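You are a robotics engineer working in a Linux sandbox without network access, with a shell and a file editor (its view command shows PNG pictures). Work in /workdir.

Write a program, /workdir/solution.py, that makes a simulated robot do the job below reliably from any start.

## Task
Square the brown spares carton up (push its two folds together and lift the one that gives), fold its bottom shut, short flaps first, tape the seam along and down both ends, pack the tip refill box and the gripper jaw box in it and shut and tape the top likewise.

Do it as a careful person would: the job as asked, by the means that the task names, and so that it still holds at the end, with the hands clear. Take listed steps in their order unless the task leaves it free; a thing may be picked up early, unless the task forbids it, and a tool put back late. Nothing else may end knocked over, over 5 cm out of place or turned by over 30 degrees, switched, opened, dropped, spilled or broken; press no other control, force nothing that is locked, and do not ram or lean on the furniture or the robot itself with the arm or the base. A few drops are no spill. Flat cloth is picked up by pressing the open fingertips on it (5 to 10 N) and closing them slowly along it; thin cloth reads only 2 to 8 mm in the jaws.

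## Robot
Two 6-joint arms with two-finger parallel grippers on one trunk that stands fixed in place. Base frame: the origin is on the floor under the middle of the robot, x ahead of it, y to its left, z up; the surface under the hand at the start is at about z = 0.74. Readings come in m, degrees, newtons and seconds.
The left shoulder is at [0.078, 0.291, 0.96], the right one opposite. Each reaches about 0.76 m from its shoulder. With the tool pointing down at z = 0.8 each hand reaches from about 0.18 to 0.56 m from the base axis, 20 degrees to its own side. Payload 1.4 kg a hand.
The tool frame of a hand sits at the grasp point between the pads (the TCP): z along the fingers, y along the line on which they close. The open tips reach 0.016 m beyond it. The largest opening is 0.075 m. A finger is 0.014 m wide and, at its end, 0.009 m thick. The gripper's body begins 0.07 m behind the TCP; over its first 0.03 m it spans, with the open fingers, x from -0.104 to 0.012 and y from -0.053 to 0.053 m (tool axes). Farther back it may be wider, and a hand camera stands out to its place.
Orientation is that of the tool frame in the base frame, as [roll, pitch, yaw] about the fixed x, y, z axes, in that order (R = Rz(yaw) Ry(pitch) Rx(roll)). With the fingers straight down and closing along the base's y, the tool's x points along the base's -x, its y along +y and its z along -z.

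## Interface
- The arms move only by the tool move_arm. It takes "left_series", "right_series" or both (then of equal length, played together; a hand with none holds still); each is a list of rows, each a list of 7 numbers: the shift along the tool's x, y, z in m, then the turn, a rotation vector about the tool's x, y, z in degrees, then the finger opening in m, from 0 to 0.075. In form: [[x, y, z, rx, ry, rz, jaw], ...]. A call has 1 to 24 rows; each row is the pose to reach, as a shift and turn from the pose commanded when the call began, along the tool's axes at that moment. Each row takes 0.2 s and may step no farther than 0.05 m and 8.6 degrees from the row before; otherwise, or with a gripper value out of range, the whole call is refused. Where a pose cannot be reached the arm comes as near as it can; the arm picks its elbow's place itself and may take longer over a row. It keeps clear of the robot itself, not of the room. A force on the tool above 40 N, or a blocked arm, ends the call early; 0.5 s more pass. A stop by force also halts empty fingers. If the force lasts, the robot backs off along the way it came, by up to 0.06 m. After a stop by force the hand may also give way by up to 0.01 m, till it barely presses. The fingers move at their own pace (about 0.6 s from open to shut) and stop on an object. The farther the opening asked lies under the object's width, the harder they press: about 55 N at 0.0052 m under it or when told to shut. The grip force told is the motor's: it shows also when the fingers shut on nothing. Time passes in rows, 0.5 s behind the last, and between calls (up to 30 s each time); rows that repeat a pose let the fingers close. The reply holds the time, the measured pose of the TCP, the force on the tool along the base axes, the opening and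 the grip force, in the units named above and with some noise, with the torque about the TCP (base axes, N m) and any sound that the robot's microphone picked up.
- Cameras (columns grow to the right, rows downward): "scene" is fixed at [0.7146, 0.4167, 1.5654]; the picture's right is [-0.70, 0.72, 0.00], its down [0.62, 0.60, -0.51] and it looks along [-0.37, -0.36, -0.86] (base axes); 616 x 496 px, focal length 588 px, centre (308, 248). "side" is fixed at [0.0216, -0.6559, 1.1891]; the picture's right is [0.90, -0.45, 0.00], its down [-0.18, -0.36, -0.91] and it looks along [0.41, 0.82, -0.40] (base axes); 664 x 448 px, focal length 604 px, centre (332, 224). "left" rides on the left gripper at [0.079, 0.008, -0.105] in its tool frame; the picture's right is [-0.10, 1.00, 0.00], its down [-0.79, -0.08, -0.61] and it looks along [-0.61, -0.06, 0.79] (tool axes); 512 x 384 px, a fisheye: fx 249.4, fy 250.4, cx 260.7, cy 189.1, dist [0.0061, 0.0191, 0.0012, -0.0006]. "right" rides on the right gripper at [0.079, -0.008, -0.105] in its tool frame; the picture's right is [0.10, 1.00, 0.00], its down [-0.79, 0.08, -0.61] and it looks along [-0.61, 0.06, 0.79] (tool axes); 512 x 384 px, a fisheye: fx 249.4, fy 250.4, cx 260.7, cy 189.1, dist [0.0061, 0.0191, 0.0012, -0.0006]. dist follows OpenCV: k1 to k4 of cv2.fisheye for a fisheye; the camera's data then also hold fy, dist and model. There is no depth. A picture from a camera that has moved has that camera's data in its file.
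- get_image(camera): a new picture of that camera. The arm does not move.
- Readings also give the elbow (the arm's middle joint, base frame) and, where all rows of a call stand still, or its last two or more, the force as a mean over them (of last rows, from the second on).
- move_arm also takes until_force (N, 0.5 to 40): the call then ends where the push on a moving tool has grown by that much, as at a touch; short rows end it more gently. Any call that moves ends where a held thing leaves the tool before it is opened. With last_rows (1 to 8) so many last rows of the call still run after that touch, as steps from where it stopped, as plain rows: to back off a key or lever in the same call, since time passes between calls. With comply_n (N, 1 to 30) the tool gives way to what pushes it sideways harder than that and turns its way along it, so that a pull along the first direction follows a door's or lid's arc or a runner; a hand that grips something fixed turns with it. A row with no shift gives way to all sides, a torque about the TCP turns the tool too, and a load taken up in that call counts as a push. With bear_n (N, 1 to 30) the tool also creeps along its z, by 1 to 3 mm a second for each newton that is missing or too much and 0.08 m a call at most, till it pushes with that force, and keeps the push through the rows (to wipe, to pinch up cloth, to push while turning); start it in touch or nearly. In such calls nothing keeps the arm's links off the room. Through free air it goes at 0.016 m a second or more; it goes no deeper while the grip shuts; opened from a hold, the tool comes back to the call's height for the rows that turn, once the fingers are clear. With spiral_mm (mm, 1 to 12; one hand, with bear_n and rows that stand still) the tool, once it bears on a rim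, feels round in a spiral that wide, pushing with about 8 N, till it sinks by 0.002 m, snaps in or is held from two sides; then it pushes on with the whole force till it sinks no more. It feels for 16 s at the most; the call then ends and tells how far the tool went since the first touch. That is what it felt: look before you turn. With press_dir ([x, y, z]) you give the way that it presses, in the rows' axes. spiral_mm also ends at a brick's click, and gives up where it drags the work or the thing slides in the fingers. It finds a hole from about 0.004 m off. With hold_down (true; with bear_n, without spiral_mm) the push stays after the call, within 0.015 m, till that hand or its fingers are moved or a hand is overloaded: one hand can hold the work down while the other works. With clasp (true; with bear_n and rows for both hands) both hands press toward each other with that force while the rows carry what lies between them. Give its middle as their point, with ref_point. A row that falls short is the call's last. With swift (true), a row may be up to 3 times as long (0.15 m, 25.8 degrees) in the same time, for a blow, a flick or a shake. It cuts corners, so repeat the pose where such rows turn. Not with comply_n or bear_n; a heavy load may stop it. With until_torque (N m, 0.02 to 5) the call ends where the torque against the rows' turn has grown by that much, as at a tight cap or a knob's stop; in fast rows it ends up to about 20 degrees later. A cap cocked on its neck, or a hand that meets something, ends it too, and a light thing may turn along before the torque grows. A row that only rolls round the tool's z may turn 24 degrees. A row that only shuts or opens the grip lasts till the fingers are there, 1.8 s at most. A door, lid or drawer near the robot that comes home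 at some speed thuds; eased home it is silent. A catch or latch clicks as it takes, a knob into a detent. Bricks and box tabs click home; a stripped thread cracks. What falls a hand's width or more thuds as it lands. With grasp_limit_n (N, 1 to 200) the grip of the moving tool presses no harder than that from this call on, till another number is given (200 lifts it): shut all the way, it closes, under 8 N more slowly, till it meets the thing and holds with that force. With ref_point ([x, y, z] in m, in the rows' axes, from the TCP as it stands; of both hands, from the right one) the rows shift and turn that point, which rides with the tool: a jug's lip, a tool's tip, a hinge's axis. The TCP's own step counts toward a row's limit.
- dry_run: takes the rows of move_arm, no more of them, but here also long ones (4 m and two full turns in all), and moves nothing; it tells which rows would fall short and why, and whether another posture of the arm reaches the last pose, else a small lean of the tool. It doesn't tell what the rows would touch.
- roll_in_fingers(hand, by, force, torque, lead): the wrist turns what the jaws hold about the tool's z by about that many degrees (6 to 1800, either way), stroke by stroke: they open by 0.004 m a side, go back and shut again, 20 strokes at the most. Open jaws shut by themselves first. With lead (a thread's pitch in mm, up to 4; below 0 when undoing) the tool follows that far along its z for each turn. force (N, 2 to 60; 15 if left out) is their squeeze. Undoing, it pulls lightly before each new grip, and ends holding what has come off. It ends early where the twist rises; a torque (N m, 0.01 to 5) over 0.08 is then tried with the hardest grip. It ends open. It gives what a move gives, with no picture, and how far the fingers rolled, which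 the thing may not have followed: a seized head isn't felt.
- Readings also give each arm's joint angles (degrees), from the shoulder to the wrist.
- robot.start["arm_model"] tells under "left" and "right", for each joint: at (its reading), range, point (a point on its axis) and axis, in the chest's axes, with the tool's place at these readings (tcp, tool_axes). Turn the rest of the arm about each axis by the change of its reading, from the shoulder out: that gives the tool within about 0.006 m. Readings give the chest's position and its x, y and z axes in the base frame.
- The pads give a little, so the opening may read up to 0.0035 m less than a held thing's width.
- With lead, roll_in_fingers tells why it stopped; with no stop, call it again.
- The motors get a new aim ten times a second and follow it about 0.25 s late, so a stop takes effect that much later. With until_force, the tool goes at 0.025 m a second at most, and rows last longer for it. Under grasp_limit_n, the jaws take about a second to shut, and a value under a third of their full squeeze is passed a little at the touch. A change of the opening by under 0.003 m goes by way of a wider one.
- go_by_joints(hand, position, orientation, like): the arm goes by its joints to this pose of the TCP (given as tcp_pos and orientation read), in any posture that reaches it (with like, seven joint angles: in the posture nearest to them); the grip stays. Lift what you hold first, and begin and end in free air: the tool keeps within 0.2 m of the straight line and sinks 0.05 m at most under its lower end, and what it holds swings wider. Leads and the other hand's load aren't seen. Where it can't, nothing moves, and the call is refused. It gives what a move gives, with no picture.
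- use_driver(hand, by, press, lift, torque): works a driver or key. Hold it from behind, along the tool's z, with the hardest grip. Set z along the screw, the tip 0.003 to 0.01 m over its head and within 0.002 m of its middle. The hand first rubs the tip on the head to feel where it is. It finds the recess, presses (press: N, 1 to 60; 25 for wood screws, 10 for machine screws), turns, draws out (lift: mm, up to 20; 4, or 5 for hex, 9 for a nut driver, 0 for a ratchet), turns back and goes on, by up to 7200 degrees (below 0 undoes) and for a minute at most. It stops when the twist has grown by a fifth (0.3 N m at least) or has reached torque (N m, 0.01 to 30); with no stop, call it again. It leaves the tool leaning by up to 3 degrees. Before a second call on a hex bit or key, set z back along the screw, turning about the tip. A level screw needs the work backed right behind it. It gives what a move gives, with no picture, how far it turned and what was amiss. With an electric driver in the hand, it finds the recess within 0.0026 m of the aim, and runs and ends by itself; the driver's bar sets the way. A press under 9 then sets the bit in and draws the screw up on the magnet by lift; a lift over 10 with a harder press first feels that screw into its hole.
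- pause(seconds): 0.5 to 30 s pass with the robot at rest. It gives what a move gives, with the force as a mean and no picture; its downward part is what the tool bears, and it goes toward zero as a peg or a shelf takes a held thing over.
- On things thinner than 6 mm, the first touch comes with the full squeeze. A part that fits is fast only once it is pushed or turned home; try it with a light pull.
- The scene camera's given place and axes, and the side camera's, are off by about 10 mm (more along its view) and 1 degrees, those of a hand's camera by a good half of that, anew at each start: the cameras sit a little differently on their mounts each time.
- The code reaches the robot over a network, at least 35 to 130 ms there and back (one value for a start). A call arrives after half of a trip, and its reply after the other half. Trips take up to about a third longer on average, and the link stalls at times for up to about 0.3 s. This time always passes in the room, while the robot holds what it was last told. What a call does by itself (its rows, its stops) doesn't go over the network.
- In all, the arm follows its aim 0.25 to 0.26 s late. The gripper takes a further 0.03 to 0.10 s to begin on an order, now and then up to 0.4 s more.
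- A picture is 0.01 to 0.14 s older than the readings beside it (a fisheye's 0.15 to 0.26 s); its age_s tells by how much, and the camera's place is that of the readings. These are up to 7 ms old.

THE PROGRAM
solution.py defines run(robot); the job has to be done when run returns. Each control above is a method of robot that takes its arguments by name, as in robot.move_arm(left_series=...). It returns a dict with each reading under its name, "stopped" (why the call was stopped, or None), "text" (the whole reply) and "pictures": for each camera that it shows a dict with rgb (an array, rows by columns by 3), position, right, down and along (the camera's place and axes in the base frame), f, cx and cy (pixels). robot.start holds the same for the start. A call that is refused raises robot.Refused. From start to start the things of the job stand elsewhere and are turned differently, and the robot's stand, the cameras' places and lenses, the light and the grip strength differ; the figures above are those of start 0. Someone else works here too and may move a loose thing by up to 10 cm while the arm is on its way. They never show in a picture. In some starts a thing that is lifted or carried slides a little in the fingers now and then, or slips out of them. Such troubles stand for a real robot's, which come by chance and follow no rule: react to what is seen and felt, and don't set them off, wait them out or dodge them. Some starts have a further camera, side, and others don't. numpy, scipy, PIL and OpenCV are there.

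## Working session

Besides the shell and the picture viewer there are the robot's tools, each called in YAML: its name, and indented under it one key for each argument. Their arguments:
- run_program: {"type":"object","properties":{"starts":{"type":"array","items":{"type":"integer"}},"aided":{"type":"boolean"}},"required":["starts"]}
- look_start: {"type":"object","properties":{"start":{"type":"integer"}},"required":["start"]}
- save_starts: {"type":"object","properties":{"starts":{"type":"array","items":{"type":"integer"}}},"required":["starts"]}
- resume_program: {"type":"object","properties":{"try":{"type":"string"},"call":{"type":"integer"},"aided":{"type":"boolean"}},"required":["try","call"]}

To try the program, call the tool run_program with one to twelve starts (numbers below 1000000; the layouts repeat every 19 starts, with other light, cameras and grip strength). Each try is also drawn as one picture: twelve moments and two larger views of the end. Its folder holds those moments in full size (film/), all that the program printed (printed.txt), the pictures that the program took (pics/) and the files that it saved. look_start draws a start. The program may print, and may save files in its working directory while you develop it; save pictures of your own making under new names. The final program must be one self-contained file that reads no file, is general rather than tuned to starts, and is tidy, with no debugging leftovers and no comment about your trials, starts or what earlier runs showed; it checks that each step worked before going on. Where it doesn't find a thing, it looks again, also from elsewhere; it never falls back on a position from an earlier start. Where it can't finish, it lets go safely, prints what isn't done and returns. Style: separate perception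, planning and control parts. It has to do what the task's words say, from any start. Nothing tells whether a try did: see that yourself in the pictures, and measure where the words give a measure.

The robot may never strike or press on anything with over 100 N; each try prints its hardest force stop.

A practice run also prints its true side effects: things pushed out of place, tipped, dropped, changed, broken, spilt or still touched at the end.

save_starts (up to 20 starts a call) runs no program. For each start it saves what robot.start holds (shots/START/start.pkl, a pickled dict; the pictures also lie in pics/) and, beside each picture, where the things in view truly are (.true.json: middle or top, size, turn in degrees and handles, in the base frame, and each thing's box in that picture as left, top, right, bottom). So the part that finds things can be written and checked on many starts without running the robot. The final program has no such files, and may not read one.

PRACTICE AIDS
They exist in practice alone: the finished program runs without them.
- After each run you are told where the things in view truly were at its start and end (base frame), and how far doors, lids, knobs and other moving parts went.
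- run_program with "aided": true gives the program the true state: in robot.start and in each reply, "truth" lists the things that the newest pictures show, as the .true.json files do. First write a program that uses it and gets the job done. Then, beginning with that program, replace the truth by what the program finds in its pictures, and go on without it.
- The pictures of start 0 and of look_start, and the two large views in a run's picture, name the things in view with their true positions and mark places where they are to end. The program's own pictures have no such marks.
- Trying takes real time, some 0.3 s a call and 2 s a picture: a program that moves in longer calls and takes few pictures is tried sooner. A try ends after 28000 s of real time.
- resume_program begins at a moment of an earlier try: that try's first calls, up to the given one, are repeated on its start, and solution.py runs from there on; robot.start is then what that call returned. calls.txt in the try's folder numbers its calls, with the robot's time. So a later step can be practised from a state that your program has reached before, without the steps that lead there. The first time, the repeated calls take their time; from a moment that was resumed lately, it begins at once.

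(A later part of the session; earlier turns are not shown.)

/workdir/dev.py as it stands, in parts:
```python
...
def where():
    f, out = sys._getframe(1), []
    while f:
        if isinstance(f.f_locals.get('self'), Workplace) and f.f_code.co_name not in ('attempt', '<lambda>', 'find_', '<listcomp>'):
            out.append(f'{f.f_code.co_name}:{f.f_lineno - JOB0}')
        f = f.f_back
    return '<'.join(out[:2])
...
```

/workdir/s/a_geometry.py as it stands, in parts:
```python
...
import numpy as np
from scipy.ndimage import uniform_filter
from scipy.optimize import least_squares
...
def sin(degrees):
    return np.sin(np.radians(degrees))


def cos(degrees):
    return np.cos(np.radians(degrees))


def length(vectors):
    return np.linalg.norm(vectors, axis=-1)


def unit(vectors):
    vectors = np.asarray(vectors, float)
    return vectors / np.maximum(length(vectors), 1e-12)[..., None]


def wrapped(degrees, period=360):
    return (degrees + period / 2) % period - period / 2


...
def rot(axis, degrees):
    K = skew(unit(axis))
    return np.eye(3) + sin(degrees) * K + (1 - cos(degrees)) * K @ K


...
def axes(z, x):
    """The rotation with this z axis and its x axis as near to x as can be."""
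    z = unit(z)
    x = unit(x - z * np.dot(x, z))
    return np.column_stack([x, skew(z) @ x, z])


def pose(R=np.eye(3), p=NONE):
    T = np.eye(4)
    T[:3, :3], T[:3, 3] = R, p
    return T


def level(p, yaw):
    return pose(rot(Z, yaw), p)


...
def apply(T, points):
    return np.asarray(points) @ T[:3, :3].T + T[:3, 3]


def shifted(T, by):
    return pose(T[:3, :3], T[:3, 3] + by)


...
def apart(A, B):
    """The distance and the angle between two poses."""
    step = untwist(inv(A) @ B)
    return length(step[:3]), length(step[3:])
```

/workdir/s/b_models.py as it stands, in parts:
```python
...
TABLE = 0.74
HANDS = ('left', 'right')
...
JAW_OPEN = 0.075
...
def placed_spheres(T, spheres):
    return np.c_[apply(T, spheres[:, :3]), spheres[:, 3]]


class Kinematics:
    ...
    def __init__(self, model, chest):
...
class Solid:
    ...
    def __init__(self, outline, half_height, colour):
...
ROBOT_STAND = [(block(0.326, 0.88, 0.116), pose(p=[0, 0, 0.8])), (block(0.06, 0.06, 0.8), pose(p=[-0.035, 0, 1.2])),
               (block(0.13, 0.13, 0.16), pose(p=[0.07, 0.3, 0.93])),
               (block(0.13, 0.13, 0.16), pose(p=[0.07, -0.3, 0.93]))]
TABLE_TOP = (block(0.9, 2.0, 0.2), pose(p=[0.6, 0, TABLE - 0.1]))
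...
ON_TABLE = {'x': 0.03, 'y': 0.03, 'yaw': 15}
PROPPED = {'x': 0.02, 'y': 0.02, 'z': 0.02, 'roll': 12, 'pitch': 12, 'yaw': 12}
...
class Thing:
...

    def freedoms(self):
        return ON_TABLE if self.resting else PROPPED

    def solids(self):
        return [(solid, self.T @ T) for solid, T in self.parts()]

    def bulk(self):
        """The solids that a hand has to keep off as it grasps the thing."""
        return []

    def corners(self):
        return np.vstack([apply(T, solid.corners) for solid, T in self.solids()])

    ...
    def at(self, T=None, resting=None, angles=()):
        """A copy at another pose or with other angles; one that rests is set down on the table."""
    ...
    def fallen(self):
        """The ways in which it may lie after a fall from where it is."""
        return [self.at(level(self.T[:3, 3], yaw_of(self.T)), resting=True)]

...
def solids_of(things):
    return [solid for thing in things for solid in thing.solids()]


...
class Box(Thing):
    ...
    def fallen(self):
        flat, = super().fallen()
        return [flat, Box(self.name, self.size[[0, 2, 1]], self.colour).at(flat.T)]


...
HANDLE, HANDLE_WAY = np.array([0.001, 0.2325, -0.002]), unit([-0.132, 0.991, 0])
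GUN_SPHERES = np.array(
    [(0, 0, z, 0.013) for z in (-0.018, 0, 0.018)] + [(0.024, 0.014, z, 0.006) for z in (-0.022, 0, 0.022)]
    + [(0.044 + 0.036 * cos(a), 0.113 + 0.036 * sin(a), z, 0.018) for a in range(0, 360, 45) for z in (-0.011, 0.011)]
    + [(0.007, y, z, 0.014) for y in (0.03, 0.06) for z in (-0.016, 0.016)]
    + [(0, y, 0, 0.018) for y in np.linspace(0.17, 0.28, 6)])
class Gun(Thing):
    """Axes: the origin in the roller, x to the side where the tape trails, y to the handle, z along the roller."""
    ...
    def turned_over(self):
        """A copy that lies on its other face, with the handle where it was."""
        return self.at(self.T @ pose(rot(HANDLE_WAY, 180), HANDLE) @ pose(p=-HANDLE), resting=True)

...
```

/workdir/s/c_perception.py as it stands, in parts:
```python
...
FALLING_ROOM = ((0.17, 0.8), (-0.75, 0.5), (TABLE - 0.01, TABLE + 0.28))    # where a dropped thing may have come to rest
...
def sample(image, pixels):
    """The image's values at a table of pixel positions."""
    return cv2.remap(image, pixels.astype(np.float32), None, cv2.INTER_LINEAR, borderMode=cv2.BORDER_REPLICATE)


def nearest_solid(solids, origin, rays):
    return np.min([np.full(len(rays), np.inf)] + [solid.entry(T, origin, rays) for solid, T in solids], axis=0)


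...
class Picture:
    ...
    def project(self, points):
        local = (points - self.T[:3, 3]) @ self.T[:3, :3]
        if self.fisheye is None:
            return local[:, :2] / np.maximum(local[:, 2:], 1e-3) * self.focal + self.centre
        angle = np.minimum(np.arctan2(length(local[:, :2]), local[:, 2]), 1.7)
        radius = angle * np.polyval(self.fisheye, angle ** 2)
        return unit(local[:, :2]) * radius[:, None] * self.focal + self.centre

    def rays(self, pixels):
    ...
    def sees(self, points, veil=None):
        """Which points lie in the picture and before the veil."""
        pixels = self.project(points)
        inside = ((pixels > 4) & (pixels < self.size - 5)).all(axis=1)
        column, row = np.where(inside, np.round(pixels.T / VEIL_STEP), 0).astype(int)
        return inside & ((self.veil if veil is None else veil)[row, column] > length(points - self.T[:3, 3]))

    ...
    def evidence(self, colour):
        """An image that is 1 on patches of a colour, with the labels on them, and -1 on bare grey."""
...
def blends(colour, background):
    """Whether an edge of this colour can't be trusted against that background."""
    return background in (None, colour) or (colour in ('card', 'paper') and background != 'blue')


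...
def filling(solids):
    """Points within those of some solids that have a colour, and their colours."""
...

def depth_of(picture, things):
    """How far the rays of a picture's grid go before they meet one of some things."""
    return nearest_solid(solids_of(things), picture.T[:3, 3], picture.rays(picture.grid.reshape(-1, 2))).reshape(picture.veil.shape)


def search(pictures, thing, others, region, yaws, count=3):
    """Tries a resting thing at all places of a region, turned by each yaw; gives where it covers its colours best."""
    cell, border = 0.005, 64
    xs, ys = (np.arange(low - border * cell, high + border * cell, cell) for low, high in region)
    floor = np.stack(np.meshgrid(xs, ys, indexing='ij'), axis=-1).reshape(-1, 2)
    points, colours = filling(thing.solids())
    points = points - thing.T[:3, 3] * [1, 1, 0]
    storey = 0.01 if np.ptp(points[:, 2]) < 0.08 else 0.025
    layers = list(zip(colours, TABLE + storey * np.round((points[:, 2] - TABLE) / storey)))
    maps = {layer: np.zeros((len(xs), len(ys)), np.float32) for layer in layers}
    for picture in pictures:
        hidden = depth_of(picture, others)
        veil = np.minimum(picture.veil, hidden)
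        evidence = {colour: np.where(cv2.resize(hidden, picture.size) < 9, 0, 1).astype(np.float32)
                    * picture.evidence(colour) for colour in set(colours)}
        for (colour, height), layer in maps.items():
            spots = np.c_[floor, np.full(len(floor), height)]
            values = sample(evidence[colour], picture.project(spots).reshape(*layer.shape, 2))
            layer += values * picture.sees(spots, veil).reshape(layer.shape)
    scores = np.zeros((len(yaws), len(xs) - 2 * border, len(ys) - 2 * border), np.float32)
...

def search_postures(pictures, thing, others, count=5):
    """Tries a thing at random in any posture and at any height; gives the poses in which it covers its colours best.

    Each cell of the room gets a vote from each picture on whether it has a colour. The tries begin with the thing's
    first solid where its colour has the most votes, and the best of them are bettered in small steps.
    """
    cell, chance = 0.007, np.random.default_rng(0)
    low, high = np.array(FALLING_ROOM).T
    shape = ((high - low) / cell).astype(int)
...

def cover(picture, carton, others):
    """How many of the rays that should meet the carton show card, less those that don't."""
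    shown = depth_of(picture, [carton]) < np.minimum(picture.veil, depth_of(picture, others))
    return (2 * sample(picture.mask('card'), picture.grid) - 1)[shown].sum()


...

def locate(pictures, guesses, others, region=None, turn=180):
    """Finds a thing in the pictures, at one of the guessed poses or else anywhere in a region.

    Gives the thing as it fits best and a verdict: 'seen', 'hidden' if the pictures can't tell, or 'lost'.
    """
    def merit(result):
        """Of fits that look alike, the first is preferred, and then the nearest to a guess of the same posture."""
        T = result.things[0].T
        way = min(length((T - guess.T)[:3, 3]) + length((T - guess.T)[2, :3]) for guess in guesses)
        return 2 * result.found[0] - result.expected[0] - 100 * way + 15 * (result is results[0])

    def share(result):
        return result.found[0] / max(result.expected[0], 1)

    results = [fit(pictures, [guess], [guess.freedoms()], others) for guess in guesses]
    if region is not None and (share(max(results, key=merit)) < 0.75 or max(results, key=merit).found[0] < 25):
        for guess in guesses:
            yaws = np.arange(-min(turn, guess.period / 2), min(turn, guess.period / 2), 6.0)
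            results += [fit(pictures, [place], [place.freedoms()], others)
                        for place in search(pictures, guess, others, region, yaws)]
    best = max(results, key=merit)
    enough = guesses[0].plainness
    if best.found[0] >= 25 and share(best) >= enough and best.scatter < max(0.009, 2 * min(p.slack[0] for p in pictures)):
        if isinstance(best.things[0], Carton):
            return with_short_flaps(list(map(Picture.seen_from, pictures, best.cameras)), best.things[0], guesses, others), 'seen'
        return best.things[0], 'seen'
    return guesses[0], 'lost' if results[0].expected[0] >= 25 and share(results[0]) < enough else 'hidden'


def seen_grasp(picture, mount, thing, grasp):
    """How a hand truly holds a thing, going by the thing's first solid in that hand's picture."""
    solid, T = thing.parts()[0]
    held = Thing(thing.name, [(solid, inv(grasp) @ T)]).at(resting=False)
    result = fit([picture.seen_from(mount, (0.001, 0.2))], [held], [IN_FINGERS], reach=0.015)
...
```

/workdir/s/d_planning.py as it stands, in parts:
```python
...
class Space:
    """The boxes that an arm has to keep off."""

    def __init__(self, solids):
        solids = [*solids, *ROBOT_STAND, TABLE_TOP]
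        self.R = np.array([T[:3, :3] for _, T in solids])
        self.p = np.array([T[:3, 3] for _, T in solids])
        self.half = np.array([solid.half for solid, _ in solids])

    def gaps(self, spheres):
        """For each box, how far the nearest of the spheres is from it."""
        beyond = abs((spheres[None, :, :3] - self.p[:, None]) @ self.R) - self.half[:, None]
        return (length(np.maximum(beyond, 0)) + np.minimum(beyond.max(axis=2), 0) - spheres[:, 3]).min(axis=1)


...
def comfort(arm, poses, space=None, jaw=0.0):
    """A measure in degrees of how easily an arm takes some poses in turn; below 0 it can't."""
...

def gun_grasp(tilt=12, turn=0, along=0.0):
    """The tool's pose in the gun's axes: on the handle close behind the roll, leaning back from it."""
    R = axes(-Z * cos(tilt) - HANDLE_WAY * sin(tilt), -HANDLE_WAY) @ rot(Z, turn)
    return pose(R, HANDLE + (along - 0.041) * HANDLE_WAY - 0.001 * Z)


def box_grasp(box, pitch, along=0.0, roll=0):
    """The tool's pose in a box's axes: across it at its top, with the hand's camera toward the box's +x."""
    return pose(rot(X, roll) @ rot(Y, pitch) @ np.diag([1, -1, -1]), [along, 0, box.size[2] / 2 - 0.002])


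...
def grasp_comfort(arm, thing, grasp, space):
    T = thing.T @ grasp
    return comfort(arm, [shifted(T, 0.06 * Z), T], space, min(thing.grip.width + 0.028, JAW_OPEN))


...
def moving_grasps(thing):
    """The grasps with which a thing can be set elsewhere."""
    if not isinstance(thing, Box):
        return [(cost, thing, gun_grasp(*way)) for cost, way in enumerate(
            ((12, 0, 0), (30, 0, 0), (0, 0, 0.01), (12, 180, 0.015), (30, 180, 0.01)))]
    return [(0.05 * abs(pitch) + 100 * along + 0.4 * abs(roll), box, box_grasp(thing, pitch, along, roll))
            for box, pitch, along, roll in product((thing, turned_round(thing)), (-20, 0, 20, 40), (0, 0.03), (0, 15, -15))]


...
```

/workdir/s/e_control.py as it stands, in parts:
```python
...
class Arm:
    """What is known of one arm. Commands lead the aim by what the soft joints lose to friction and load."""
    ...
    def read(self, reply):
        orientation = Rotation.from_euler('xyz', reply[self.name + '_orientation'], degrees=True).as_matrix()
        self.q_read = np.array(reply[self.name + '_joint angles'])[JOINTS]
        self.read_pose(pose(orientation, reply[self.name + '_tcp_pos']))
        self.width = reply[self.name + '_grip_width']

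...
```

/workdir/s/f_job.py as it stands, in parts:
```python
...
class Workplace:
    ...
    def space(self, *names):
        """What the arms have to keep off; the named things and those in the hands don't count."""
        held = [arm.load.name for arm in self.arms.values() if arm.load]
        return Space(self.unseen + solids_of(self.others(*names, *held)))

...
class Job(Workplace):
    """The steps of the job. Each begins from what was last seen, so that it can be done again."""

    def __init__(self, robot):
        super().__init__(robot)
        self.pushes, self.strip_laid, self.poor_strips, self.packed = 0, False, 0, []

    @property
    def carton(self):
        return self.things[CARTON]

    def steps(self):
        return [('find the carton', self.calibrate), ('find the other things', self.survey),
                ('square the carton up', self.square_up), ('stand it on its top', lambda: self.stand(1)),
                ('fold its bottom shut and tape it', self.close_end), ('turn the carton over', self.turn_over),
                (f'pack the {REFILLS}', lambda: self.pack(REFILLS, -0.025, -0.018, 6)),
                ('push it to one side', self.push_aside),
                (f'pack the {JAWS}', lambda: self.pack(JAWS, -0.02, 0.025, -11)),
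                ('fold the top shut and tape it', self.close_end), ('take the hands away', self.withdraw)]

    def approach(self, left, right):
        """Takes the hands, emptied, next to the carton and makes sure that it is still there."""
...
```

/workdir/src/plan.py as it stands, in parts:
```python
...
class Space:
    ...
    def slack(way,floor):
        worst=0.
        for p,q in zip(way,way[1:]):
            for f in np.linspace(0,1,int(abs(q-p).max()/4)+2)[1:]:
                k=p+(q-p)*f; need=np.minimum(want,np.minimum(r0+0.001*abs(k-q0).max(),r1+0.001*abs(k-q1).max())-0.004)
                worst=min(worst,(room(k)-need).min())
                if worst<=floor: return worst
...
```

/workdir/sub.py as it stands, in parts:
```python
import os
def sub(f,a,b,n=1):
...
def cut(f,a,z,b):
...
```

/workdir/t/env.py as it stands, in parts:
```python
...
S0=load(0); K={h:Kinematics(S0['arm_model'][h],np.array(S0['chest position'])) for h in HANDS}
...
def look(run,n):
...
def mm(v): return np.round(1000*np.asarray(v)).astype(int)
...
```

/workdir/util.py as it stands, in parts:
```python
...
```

View /workdir/tmp/a.png

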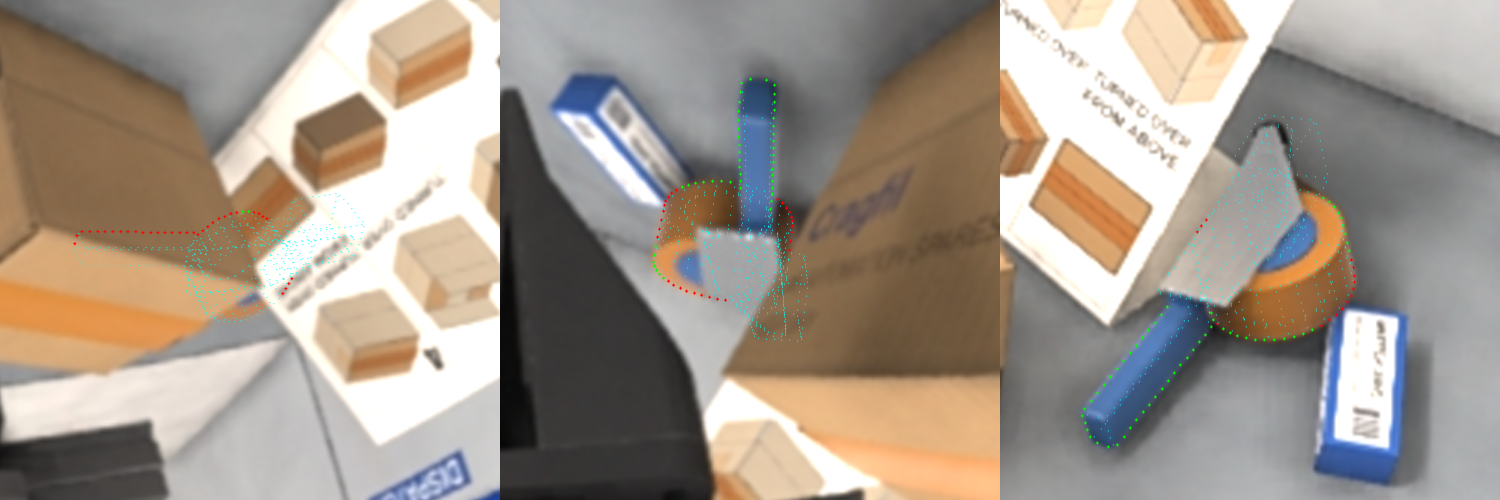

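```bash
cd /workdir; export OMP_NUM_THREADS=1; python3 - <<'E'
from sub import *
sub('b',"return ON_TABLE if self.resting else PROPPED\n","return ON_TABLE if self.lies_flat() else PROPPED\n")
sub('b',"""    def freedoms(self):
        return ON_TABLE if self.lies""","""    def lies_flat(self):
        return self.resting and abs(self.T[2, 2]) > 0.9999

    def freedoms(self):
        return ON_TABLE if self.lies""")
sub('c',"(colour in ('card', 'paper') and background != 'blue')","(colour in ('card', 'paper', 'tape') and background != 'blue')")
cut('c','def depth_of','def search(','''def depth_of(picture, solids):
    """How far the rays of a picture's grid go before they meet one of some solids."""
    return nearest_solid(solids, picture.T[:3, 3], picture.rays(picture.grid.reshape(-1, 2))).reshape(picture.veil.shape)


''')
sub('c',"hidden = depth_of(picture, others)","hidden = depth_of(picture, solids_of(others))")
sub('c',"shown = depth_of(picture, [carton]) < np.minimum(picture.veil, depth_of(picture, others))","shown = depth_of(picture, carton.solids()) < np.minimum(picture.veil, depth_of(picture, solids_of(others)))")
cut('c','def search_postures','def cover(','''def colour_votes(pictures, colour, spots, others):
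    """For each spot of a table, how many pictures show a colour there that no other thing explains, less those that don't."""
    around, votes = solids_of(others), np.zeros(spots.shape[:2])
    for picture in pictures:
        explained = depth_of(picture, [(solid, T) for solid, T in around if blends(colour, solid.colour)]) < 9
        shown = np.where(picture.evidence(colour) > 0, 1 - cv2.resize(np.float32(explained), picture.size), -1)
        seen = picture.sees(spots.reshape(-1, 3), np.minimum(picture.veil, depth_of(picture, around)))
        votes += sample(shown, picture.project(spots.reshape(-1, 3)).reshape(*votes.shape, 2)) * seen.reshape(votes.shape)
    return votes


def search_postures(pictures, thing, others, count=5):
    """Tries a thing at random in any posture and at any height; gives the poses in which it covers its colours best.

    Each try begins with one of the thing's solids where its colour has the most votes. The best are bettered in small steps.
    """
    cell, chance = 0.007, np.random.default_rng(0)
    low, high = np.array(FALLING_ROOM).T
    shape = ((high - low) / cell).astype(int)
    spots = low + cell * (np.indices(shape).reshape(3, -1).T + 0.5)
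    parts = [(solid, T) for solid, T in thing.parts() if solid.colour and solid.half.min() > 0.004]
    votes = [colour_votes(pictures, solid.colour, spots.reshape(shape[0], -1, 3), others).reshape(shape) for solid, _ in parts]
    pivot = np.mean([T[:3, 3] for _, T in parts], axis=0)
    fillings = [filling([part])[0] - pivot for part in parts]

    def merits_of(turns, places):
        merits = 0
        for vote, points in zip(votes, fillings):
            cells = (points @ turns.transpose(0, 2, 1) + places[:, None] - low) / cell - 0.5
            merits += map_coordinates(vote, cells.T, order=0, cval=-len(pictures)).mean(axis=0)
        return merits

    tries = []
    for vote, (solid, T) in zip(votes, parts):
        seeds = np.argsort(-uniform_filter(vote, int(2 * solid.half.min() / cell)).ravel())[:int(np.prod(2 * solid.half / cell))]
        turns = Rotation.from_quat(chance.normal(size=(10000, 4))).as_matrix()
        places = spots[chance.choice(seeds, len(turns))] + turns @ (pivot - T[:3, 3])
        best = np.argsort(-merits_of(turns, places))[:50]
        tries.append((turns[best], places[best]))
    turns, places = map(np.concatenate, zip(*tries))
    for spread in np.geomspace(1, 0.1, 200):
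        new_turns = Rotation.from_rotvec(0.3 * spread * chance.normal(size=places.shape)).as_matrix() @ turns
        new_places = places + 0.015 * spread * chance.normal(size=places.shape)
        better = merits_of(new_turns, new_places) > merits_of(turns, places)
        turns[better], places[better] = new_turns[better], new_places[better]
    found = []
    for k in np.argsort(-merits_of(turns, places)):
        aloft = thing.at(pose(turns[k], places[k]) @ pose(p=-pivot), resting=False)
        if len(found) < count and all(np.greater(apart(aloft.T, other.T), (0.05, 25)).any() for other in found):
            found.append(aloft.at(resting=aloft.corners()[:, 2].min() < TABLE + 0.025))
    return found


''')
sub('a',"import uniform_filter","import map_coordinates, uniform_filter")
cut('c','def locate(','    enough = guesses','''def locate(pictures, guesses, others, region=None, turn=180):
    """Finds a thing in the pictures, at one of the guessed poses or else anywhere in a region.

    Gives the thing as it fits best and a verdict: 'seen', 'hidden' if the pictures can't tell, or 'lost';
    or, with the verdict 'glimpsed', a place in the region that deserves a better look.
    """
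    def merit(result):
        """Of fits that look alike, the first is preferred, and then the nearest to a guess of the same posture."""
        T = result.things[0].T
        way = min(length((T - guess.T)[:3, 3]) + length((T - guess.T)[2, :3]) for guess in guesses)
        return 2 * result.found[0] - result.expected[0] - 100 * min(way, 0.5) + 15 * (result is results[0])

    def share(result):
        return result.found[0] / max(result.expected[0], 1)

    def try_out(places):
        results.extend(fit(pictures, [place], [place.freedoms()], others) for place in places)

    def in_doubt():
        best = max(results, key=merit)
        return region is not None and (share(best) < 0.75 or best.found[0] < 25)

    results = []
    try_out(guesses)
    if in_doubt():
        for guess in guesses:
            yaws = np.arange(-min(turn, guess.period / 2), min(turn, guess.period / 2), 6.0)
            try_out(search(pictures, guess, others, region, yaws))
    if in_doubt() and isinstance(guesses[0], Gun) and len(guesses) > 1:
        try_out(search_postures(pictures, guesses[0], others))
        try_out(max(results, key=merit).things)
    best = max(results, key=merit)
''')
sub('c',"""        return best.things[0], 'seen'
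    return guesses[0], 'lost'""","""        return best.things[0], 'seen'
    if region is not None and best.found[0] >= 15 and share(best) > 0.4:
        return best.things[0], 'glimpsed'
    return guesses[0], 'lost'""")
E
cat > tmp/q.py <<'E'
exec(open('t/env.py').read())
f=lambda t: f"{mm(apply(t.T,np.array([.031,.147,0])))} h{mm(apply(t.T,HANDLE))} tilt{np.degrees(np.arccos(t.T[2,2])):.0f} {t.resting}"
_fit=fit
def fit(*a,**k):
    r=_fit(*a,**k); print('     ',f(r.things[0]),r.found,r.expected,round(1000*r.scatter,1)) if r.found[0]>.5*r.expected[0] else 0; return r
for run,n in (('067_start33',69),('067_start35',37),('067_start35',38),('067_start35',39),('067_start35',40)):
    D=look(run,n); g=D['truth']['blue tape gun']; print(run,n,g['centre'],g['tilt'],g['handles'],len(D['P']))
    t0=time.time(); t,v=locate(D['P'],Gun().at(D['guesses'][0].T).fallen(),D['others'],*D['more']); print(' time',round(time.time()-t0,1),v,f(t))
E
python3 tmp/q.py
```

```text
067_start33 69 [0.616, -0.171, 0.769] 0 [[0.58, -0.083, 0.769]] 3
      [ 617 -185  769] h[ 583 -101  767] tilt0 True [165] [181.] 3.7
      [ 617 -185  769] h[ 583 -101  767] tilt0 True [165] [181.] 3.7
      [ 618 -185  769] h[ 584 -101  767] tilt0 True [166] [181.] 3.7
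 time 8.0 seen [ 618 -185  769] h[ 584 -101  767] tilt0 True
067_start35 37 [0.638, -0.245, 0.777] 159 [[0.548, -0.219, 0.764]] 3
      [ 640 -300  856] h[ 583 -297  927] tilt124 True [15] [28.] 24.9
 time 14.3 lost [ 442 -436  769] h[ 423 -348  767] tilt0 True
067_start35 38 [0.638, -0.245, 0.777] 159 [[0.548, -0.219, 0.764]] 6
      [ 632 -259  769] h[ 544 -238  771] tiltnan True [59] [110.] 9.4
      [ 636 -258  769] h[ 548 -237  771] tiltnan True [64] [111.] 9.1
      [ 614 -267  769] h[ 526 -243  771] tiltnan True [42] [82.] 8.2
      [ 601 -269  813] h[ 513 -253  800] tilt124 True [59] [111.] 10.1
      [ 629 -266  797] h[ 546 -237  777] tilt81 True [46] [81.] 9.3
      [ 647 -245  769] h[ 558 -229  771] tiltnan True [66] [117.] 8.9
 time 29.5 glimpsed [ 636 -258  769] h[ 548 -237  771] tiltnan True
067_start35 39 [0.638, -0.245, 0.777] 159 [[0.548, -0.219, 0.764]] 9
      [ 637 -260  769] h[ 549 -238  771] tiltnan True [91] [160.] 8.5
      [ 633 -259  769] h[ 545 -237  771] tiltnan True [93] [162.] 8.6
      [ 637 -260  781] h[ 553 -230  765] tilt158 True [99] [152.] 8.8
      [ 629 -266  800] h[ 546 -237  778] tilt85 True [81] [145.] 7.9
      [ 591 -266  806] h[ 504 -246  788] tilt122 True [84] [146.] 9.7
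      [ 648 -248  780] h[ 562 -223  770] tilt160 True [137] [158.] 7.7
      [ 649 -246  780] h[ 562 -221  769] tilt160 True [139] [159.] 7.7
 time 40.3 seen [ 649 -246  780] h[ 562 -221  769] tilt160 True
067_start35 40 [0.638, -0.245, 0.777] 159 [[0.548, -0.219, 0.764]] 12
      [ 644 -248  769] h[ 556 -226  771] tiltnan True [150] [297.] 6.6
      [ 659 -251  778] h[ 573 -224  765] tilt159 True [232] [296.] 5.1
      [ 658 -249  778] h[ 573 -222  765] tilt159 True [237] [298.] 5.0
      [ 637 -243  793] h[ 549 -222  787] tilt136 True [160] [313.] 5.5
      [ 658 -249  778] h[ 573 -222  765] tilt159 True [237] [299.] 5.1
 time 50.9 seen [ 658 -249  778] h[ 573 -222  765] tilt159 True/workdir/tmp/q.py:2: RuntimeWarning: invalid value encountered in arccos
  f=lambda t: f"{mm(apply(t.T,np.array([.031,.147,0])))} h{mm(apply(t.T,HANDLE))} tilt{np.degrees(np.arccos(t.T[2,2])):.0f} {t.resting}"
```

```bash
cd /workdir; export OMP_NUM_THREADS=1; python3 - <<'E'
from sub import *
sub('b',"""    def bulk(self):
        return self.solids()[:1]
""","""    @property
    def plainness(self):
        return 0.6 if self.lies_flat() else 0.7

    def bulk(self):
        return self.solids()[:1]
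""")
sub('c',"""    enough = guesses[0].plainness
    if best.found[0] >= 25 and share(best) >= enough and best.scatter < max(0.009, 2 * min(p.slack[0] for p in pictures)):
""","""    sharp = best.scatter < max(0.009, 2 * min(picture.slack[0] for picture in pictures))
    if best.found[0] >= 25 and share(best) >= best.things[0].plainness and sharp:
""")
sub('c',"share(results[0]) < enough else","share(results[0]) < guesses[0].plainness else")
sub('d',"""    def __init__(self, solids):
        solids = [*solids, *ROBOT_STAND, TABLE_TOP]
""","""    def __init__(self, solids):
        self.solids, solids = solids, [*solids, *ROBOT_STAND, TABLE_TOP]
""")
cut('d','def gun_grasp(','def box_grasp(','''def gun_grasp(tilt=12, turn=0, along=0.0, roll=0):
    """The tool's pose in the gun's axes: on the handle close behind the roll, leaning back from it."""
    R = rot(HANDLE_WAY, roll) @ axes(-Z * cos(tilt) - HANDLE_WAY * sin(tilt), -HANDLE_WAY) @ rot(Z, turn)
    return pose(R, HANDLE + (along - 0.041) * HANDLE_WAY - 0.001 * Z)


def swinging_over(arm, gun, space):
    """Plans to raise the gun by the end of its handle till it hangs, turn it round and lower it on its other face.

    Its head stays on the table while it swings between the fingers. Gives the comfort and the tool's poses.
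    """
    way = unit(gun.T[:3, :3] @ HANDLE_WAY * [1, 1, 0])
    end = apply(gun.T, HANDLE + 0.04 * HANDLE_WAY)
    foot = np.array([*(end - 0.285 * way)[:2], TABLE])

    def tool(angle, turn, lift=0.0):
        return pose(rot(Z, turn) @ axes(-Z, way), foot + rot(np.cross(way, Z), angle) @ (end - foot) + lift * Z)

    def poses(first, turn):
        return ([tool(angle, first) for angle in range(0, 85, 14)]
                + [tool(84, first + share * turn, 0.03) for share in np.linspace(0, 1, 5)]
                + [tool(angle, first + turn, -0.005 * sin(angle)) for angle in range(84, -1, -14)])

    swept = Space(space.solids).gaps(np.array([[*foot + 0.12 * Z, 0.11], [*foot + 0.04 * Z, 0.035], *placed_spheres(
        shifted(gun.turned_over().T, 0.01 * Z), GUN_SPHERES)]))[:-1].min()
    plans = [poses(first, turn) for first, turn in product((0, 180), (180, -180))]
    return max(((min(2000 * swept, comfort(arm, plan, space, 0.05)), plan) for plan in plans), key=lambda rated: rated[0])


''')
sub('d',"""    return comfort(arm, [shifted(T, 0.06 * Z), T], space, min(thing.grip.width + 0.028, JAW_OPEN))
""","""    return comfort(arm, [shifted(T, 0.06 * Z), T], Space(space.solids + thing.bulk()), min(thing.grip.width + 0.028, JAW_OPEN))
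""")
sub('d',"""    if not isinstance(thing, Box):
        return [(cost, thing, gun_grasp(*way)) for cost, way in enumerate(
            ((12, 0, 0), (30, 0, 0), (0, 0, 0.01), (12, 180, 0.015), (30, 180, 0.01)))]
""","""    if isinstance(thing, Gun):
        ways = product((12, 30, 50, -5, -25), (0, 180), (0, 0.02, 0.05), (0, 22, -22, 180, 158, -158))
        choices = [(0.1 * abs(tilt - 12) + turn / 60 + 150 * along + 0.3 * abs(wrapped(roll, 180)), thing,
                    gun_grasp(tilt, turn, along, roll)) for tilt, turn, along, roll in ways]
        return [choice for choice in choices if (thing.T @ choice[2])[2, 2] < -0.2]
""")
E
cat > tmp/q.py <<'E'
exec(open('t/env.py').read())
print(K['right'].low,K['right'].high)
arms={h:Arm(h,S0) for h in HANDS}; a=arms['right']
for x,y,yaw in product((.25,.32,.4),(-.6,-.52,-.45),(0,-15,15)):
    g=Gun().at(level([x,y,0],yaw)).turned_over(); t0=time.time(); e,P=swinging_over(a,g,Space([])); print((x,y,yaw),round(e),end='; ')
print(time.time()-t0)
f=lambda t: f"{mm(apply(t.T,np.array([.031,.147,0])))} h{mm(apply(t.T,HANDLE))} up{t.T[2,2]:.2f} {t.resting}"
for run,n in (('067_start33',69),('067_start35',39)):
    D=look(run,n); t,v=locate(D['P'],Gun().at(D['guesses'][0].T).fallen(),D['others'],*D['more']); sp=Space(solids_of(D['others'])); pickle.dump((t.T,t.resting),open(f'tmp/gun_{run}.pkl','wb'))
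    for h in HANDS:
        t0=time.time(); R=[(grasp_comfort(arms[h],t,g,sp),c,g) for c,_,g in moving_grasps(t)]; R.sort(key=lambda r:-r[0])
        print(run,h,len(R),round(time.time()-t0,1),[(round(e),round(c,1),(t.T@g)[:3,2].round(1)) for e,c,g in R[:5]])
E
python3 tmp/q.py
```

```text
[-148.  -88.    2.  -88.    2. -118.] [173. 118. 175.  88. 178. 118.]
(0.25, -0.6, 0) -169; (0.25, -0.6, -15) -163; (0.25, -0.6, 15) -162; (0.25, -0.52, 0) -75; (0.25, -0.52, -15) -77; (0.25, -0.52, 15) -125; (0.25, -0.45, 0) -39; (0.25, -0.45, -15) -40; (0.25, -0.45, 15) -82; (0.32, -0.6, 0) -155; (0.32, -0.6, -15) -157; (0.32, -0.6, 15) -167; (0.32, -0.52, 0) -168; (0.32, -0.52, -15) -173; (0.32, -0.52, 15) -175; (0.32, -0.45, 0) -93; (0.32, -0.45, -15) -89; (0.32, -0.45, 15) -89; (0.4, -0.6, 0) -454; (0.4, -0.6, -15) -146; (0.4, -0.6, 15) -171; (0.4, -0.52, 0) -156; (0.4, -0.52, -15) -159; (0.4, -0.52, 15) -160; (0.4, -0.45, 0) -141; (0.4, -0.45, -15) -161; (0.4, -0.45, 15) -170; 0.8145523071289062
067_start33 left 90 10.5 [(-8, 18.9, array([ 0.4, -0.4, -0.8])), (-12, 13.4, array([ 0.4, -0.7, -0.6])), (-13, 14.3, array([ 0.1, -0.8, -0.6])), (-14, 16.4, array([ 0.4, -0.7, -0.6])), (-19, 20.9, array([ 0.4, -0.7, -0.6]))]
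067_start33 right 90 8.9 [(-2, 13.4, array([ 0.4, -0.7, -0.6])), (-3, 18.8, array([ 0.4,  0.2, -0.9])), (-3, 11.4, array([ 0.4, -0.4, -0.8])), (-4, 11.4, array([ 0.4, -0.4, -0.8])), (-4, 14.4, array([ 0.4, -0.4, -0.8]))]
067_start35 left 90 12.2 [(-21, 17.9, array([ 0.8, -0.5, -0.4])), (-23, 15.9, array([ 0.5, -0.6, -0.6])), (-25, 14.3, array([ 0.8, -0.3, -0.5])), (-28, 11.4, array([ 0.5, -0.6, -0.6])), (-29, 18.9, array([ 0.5, -0.6, -0.6]))]
067_start35 right 90 7.8 [(30, 14.4, array([ 0.6, -0. , -0.8])), (25, 18.9, array([ 0.6, -0. , -0.8])), (24, 17.1, array([ 0.3,  0. , -1. ])), (18, 13.4, array([ 0.8, -0. , -0.6])), (17, 11.4, array([ 0.6, -0. , -0.8]))]
```

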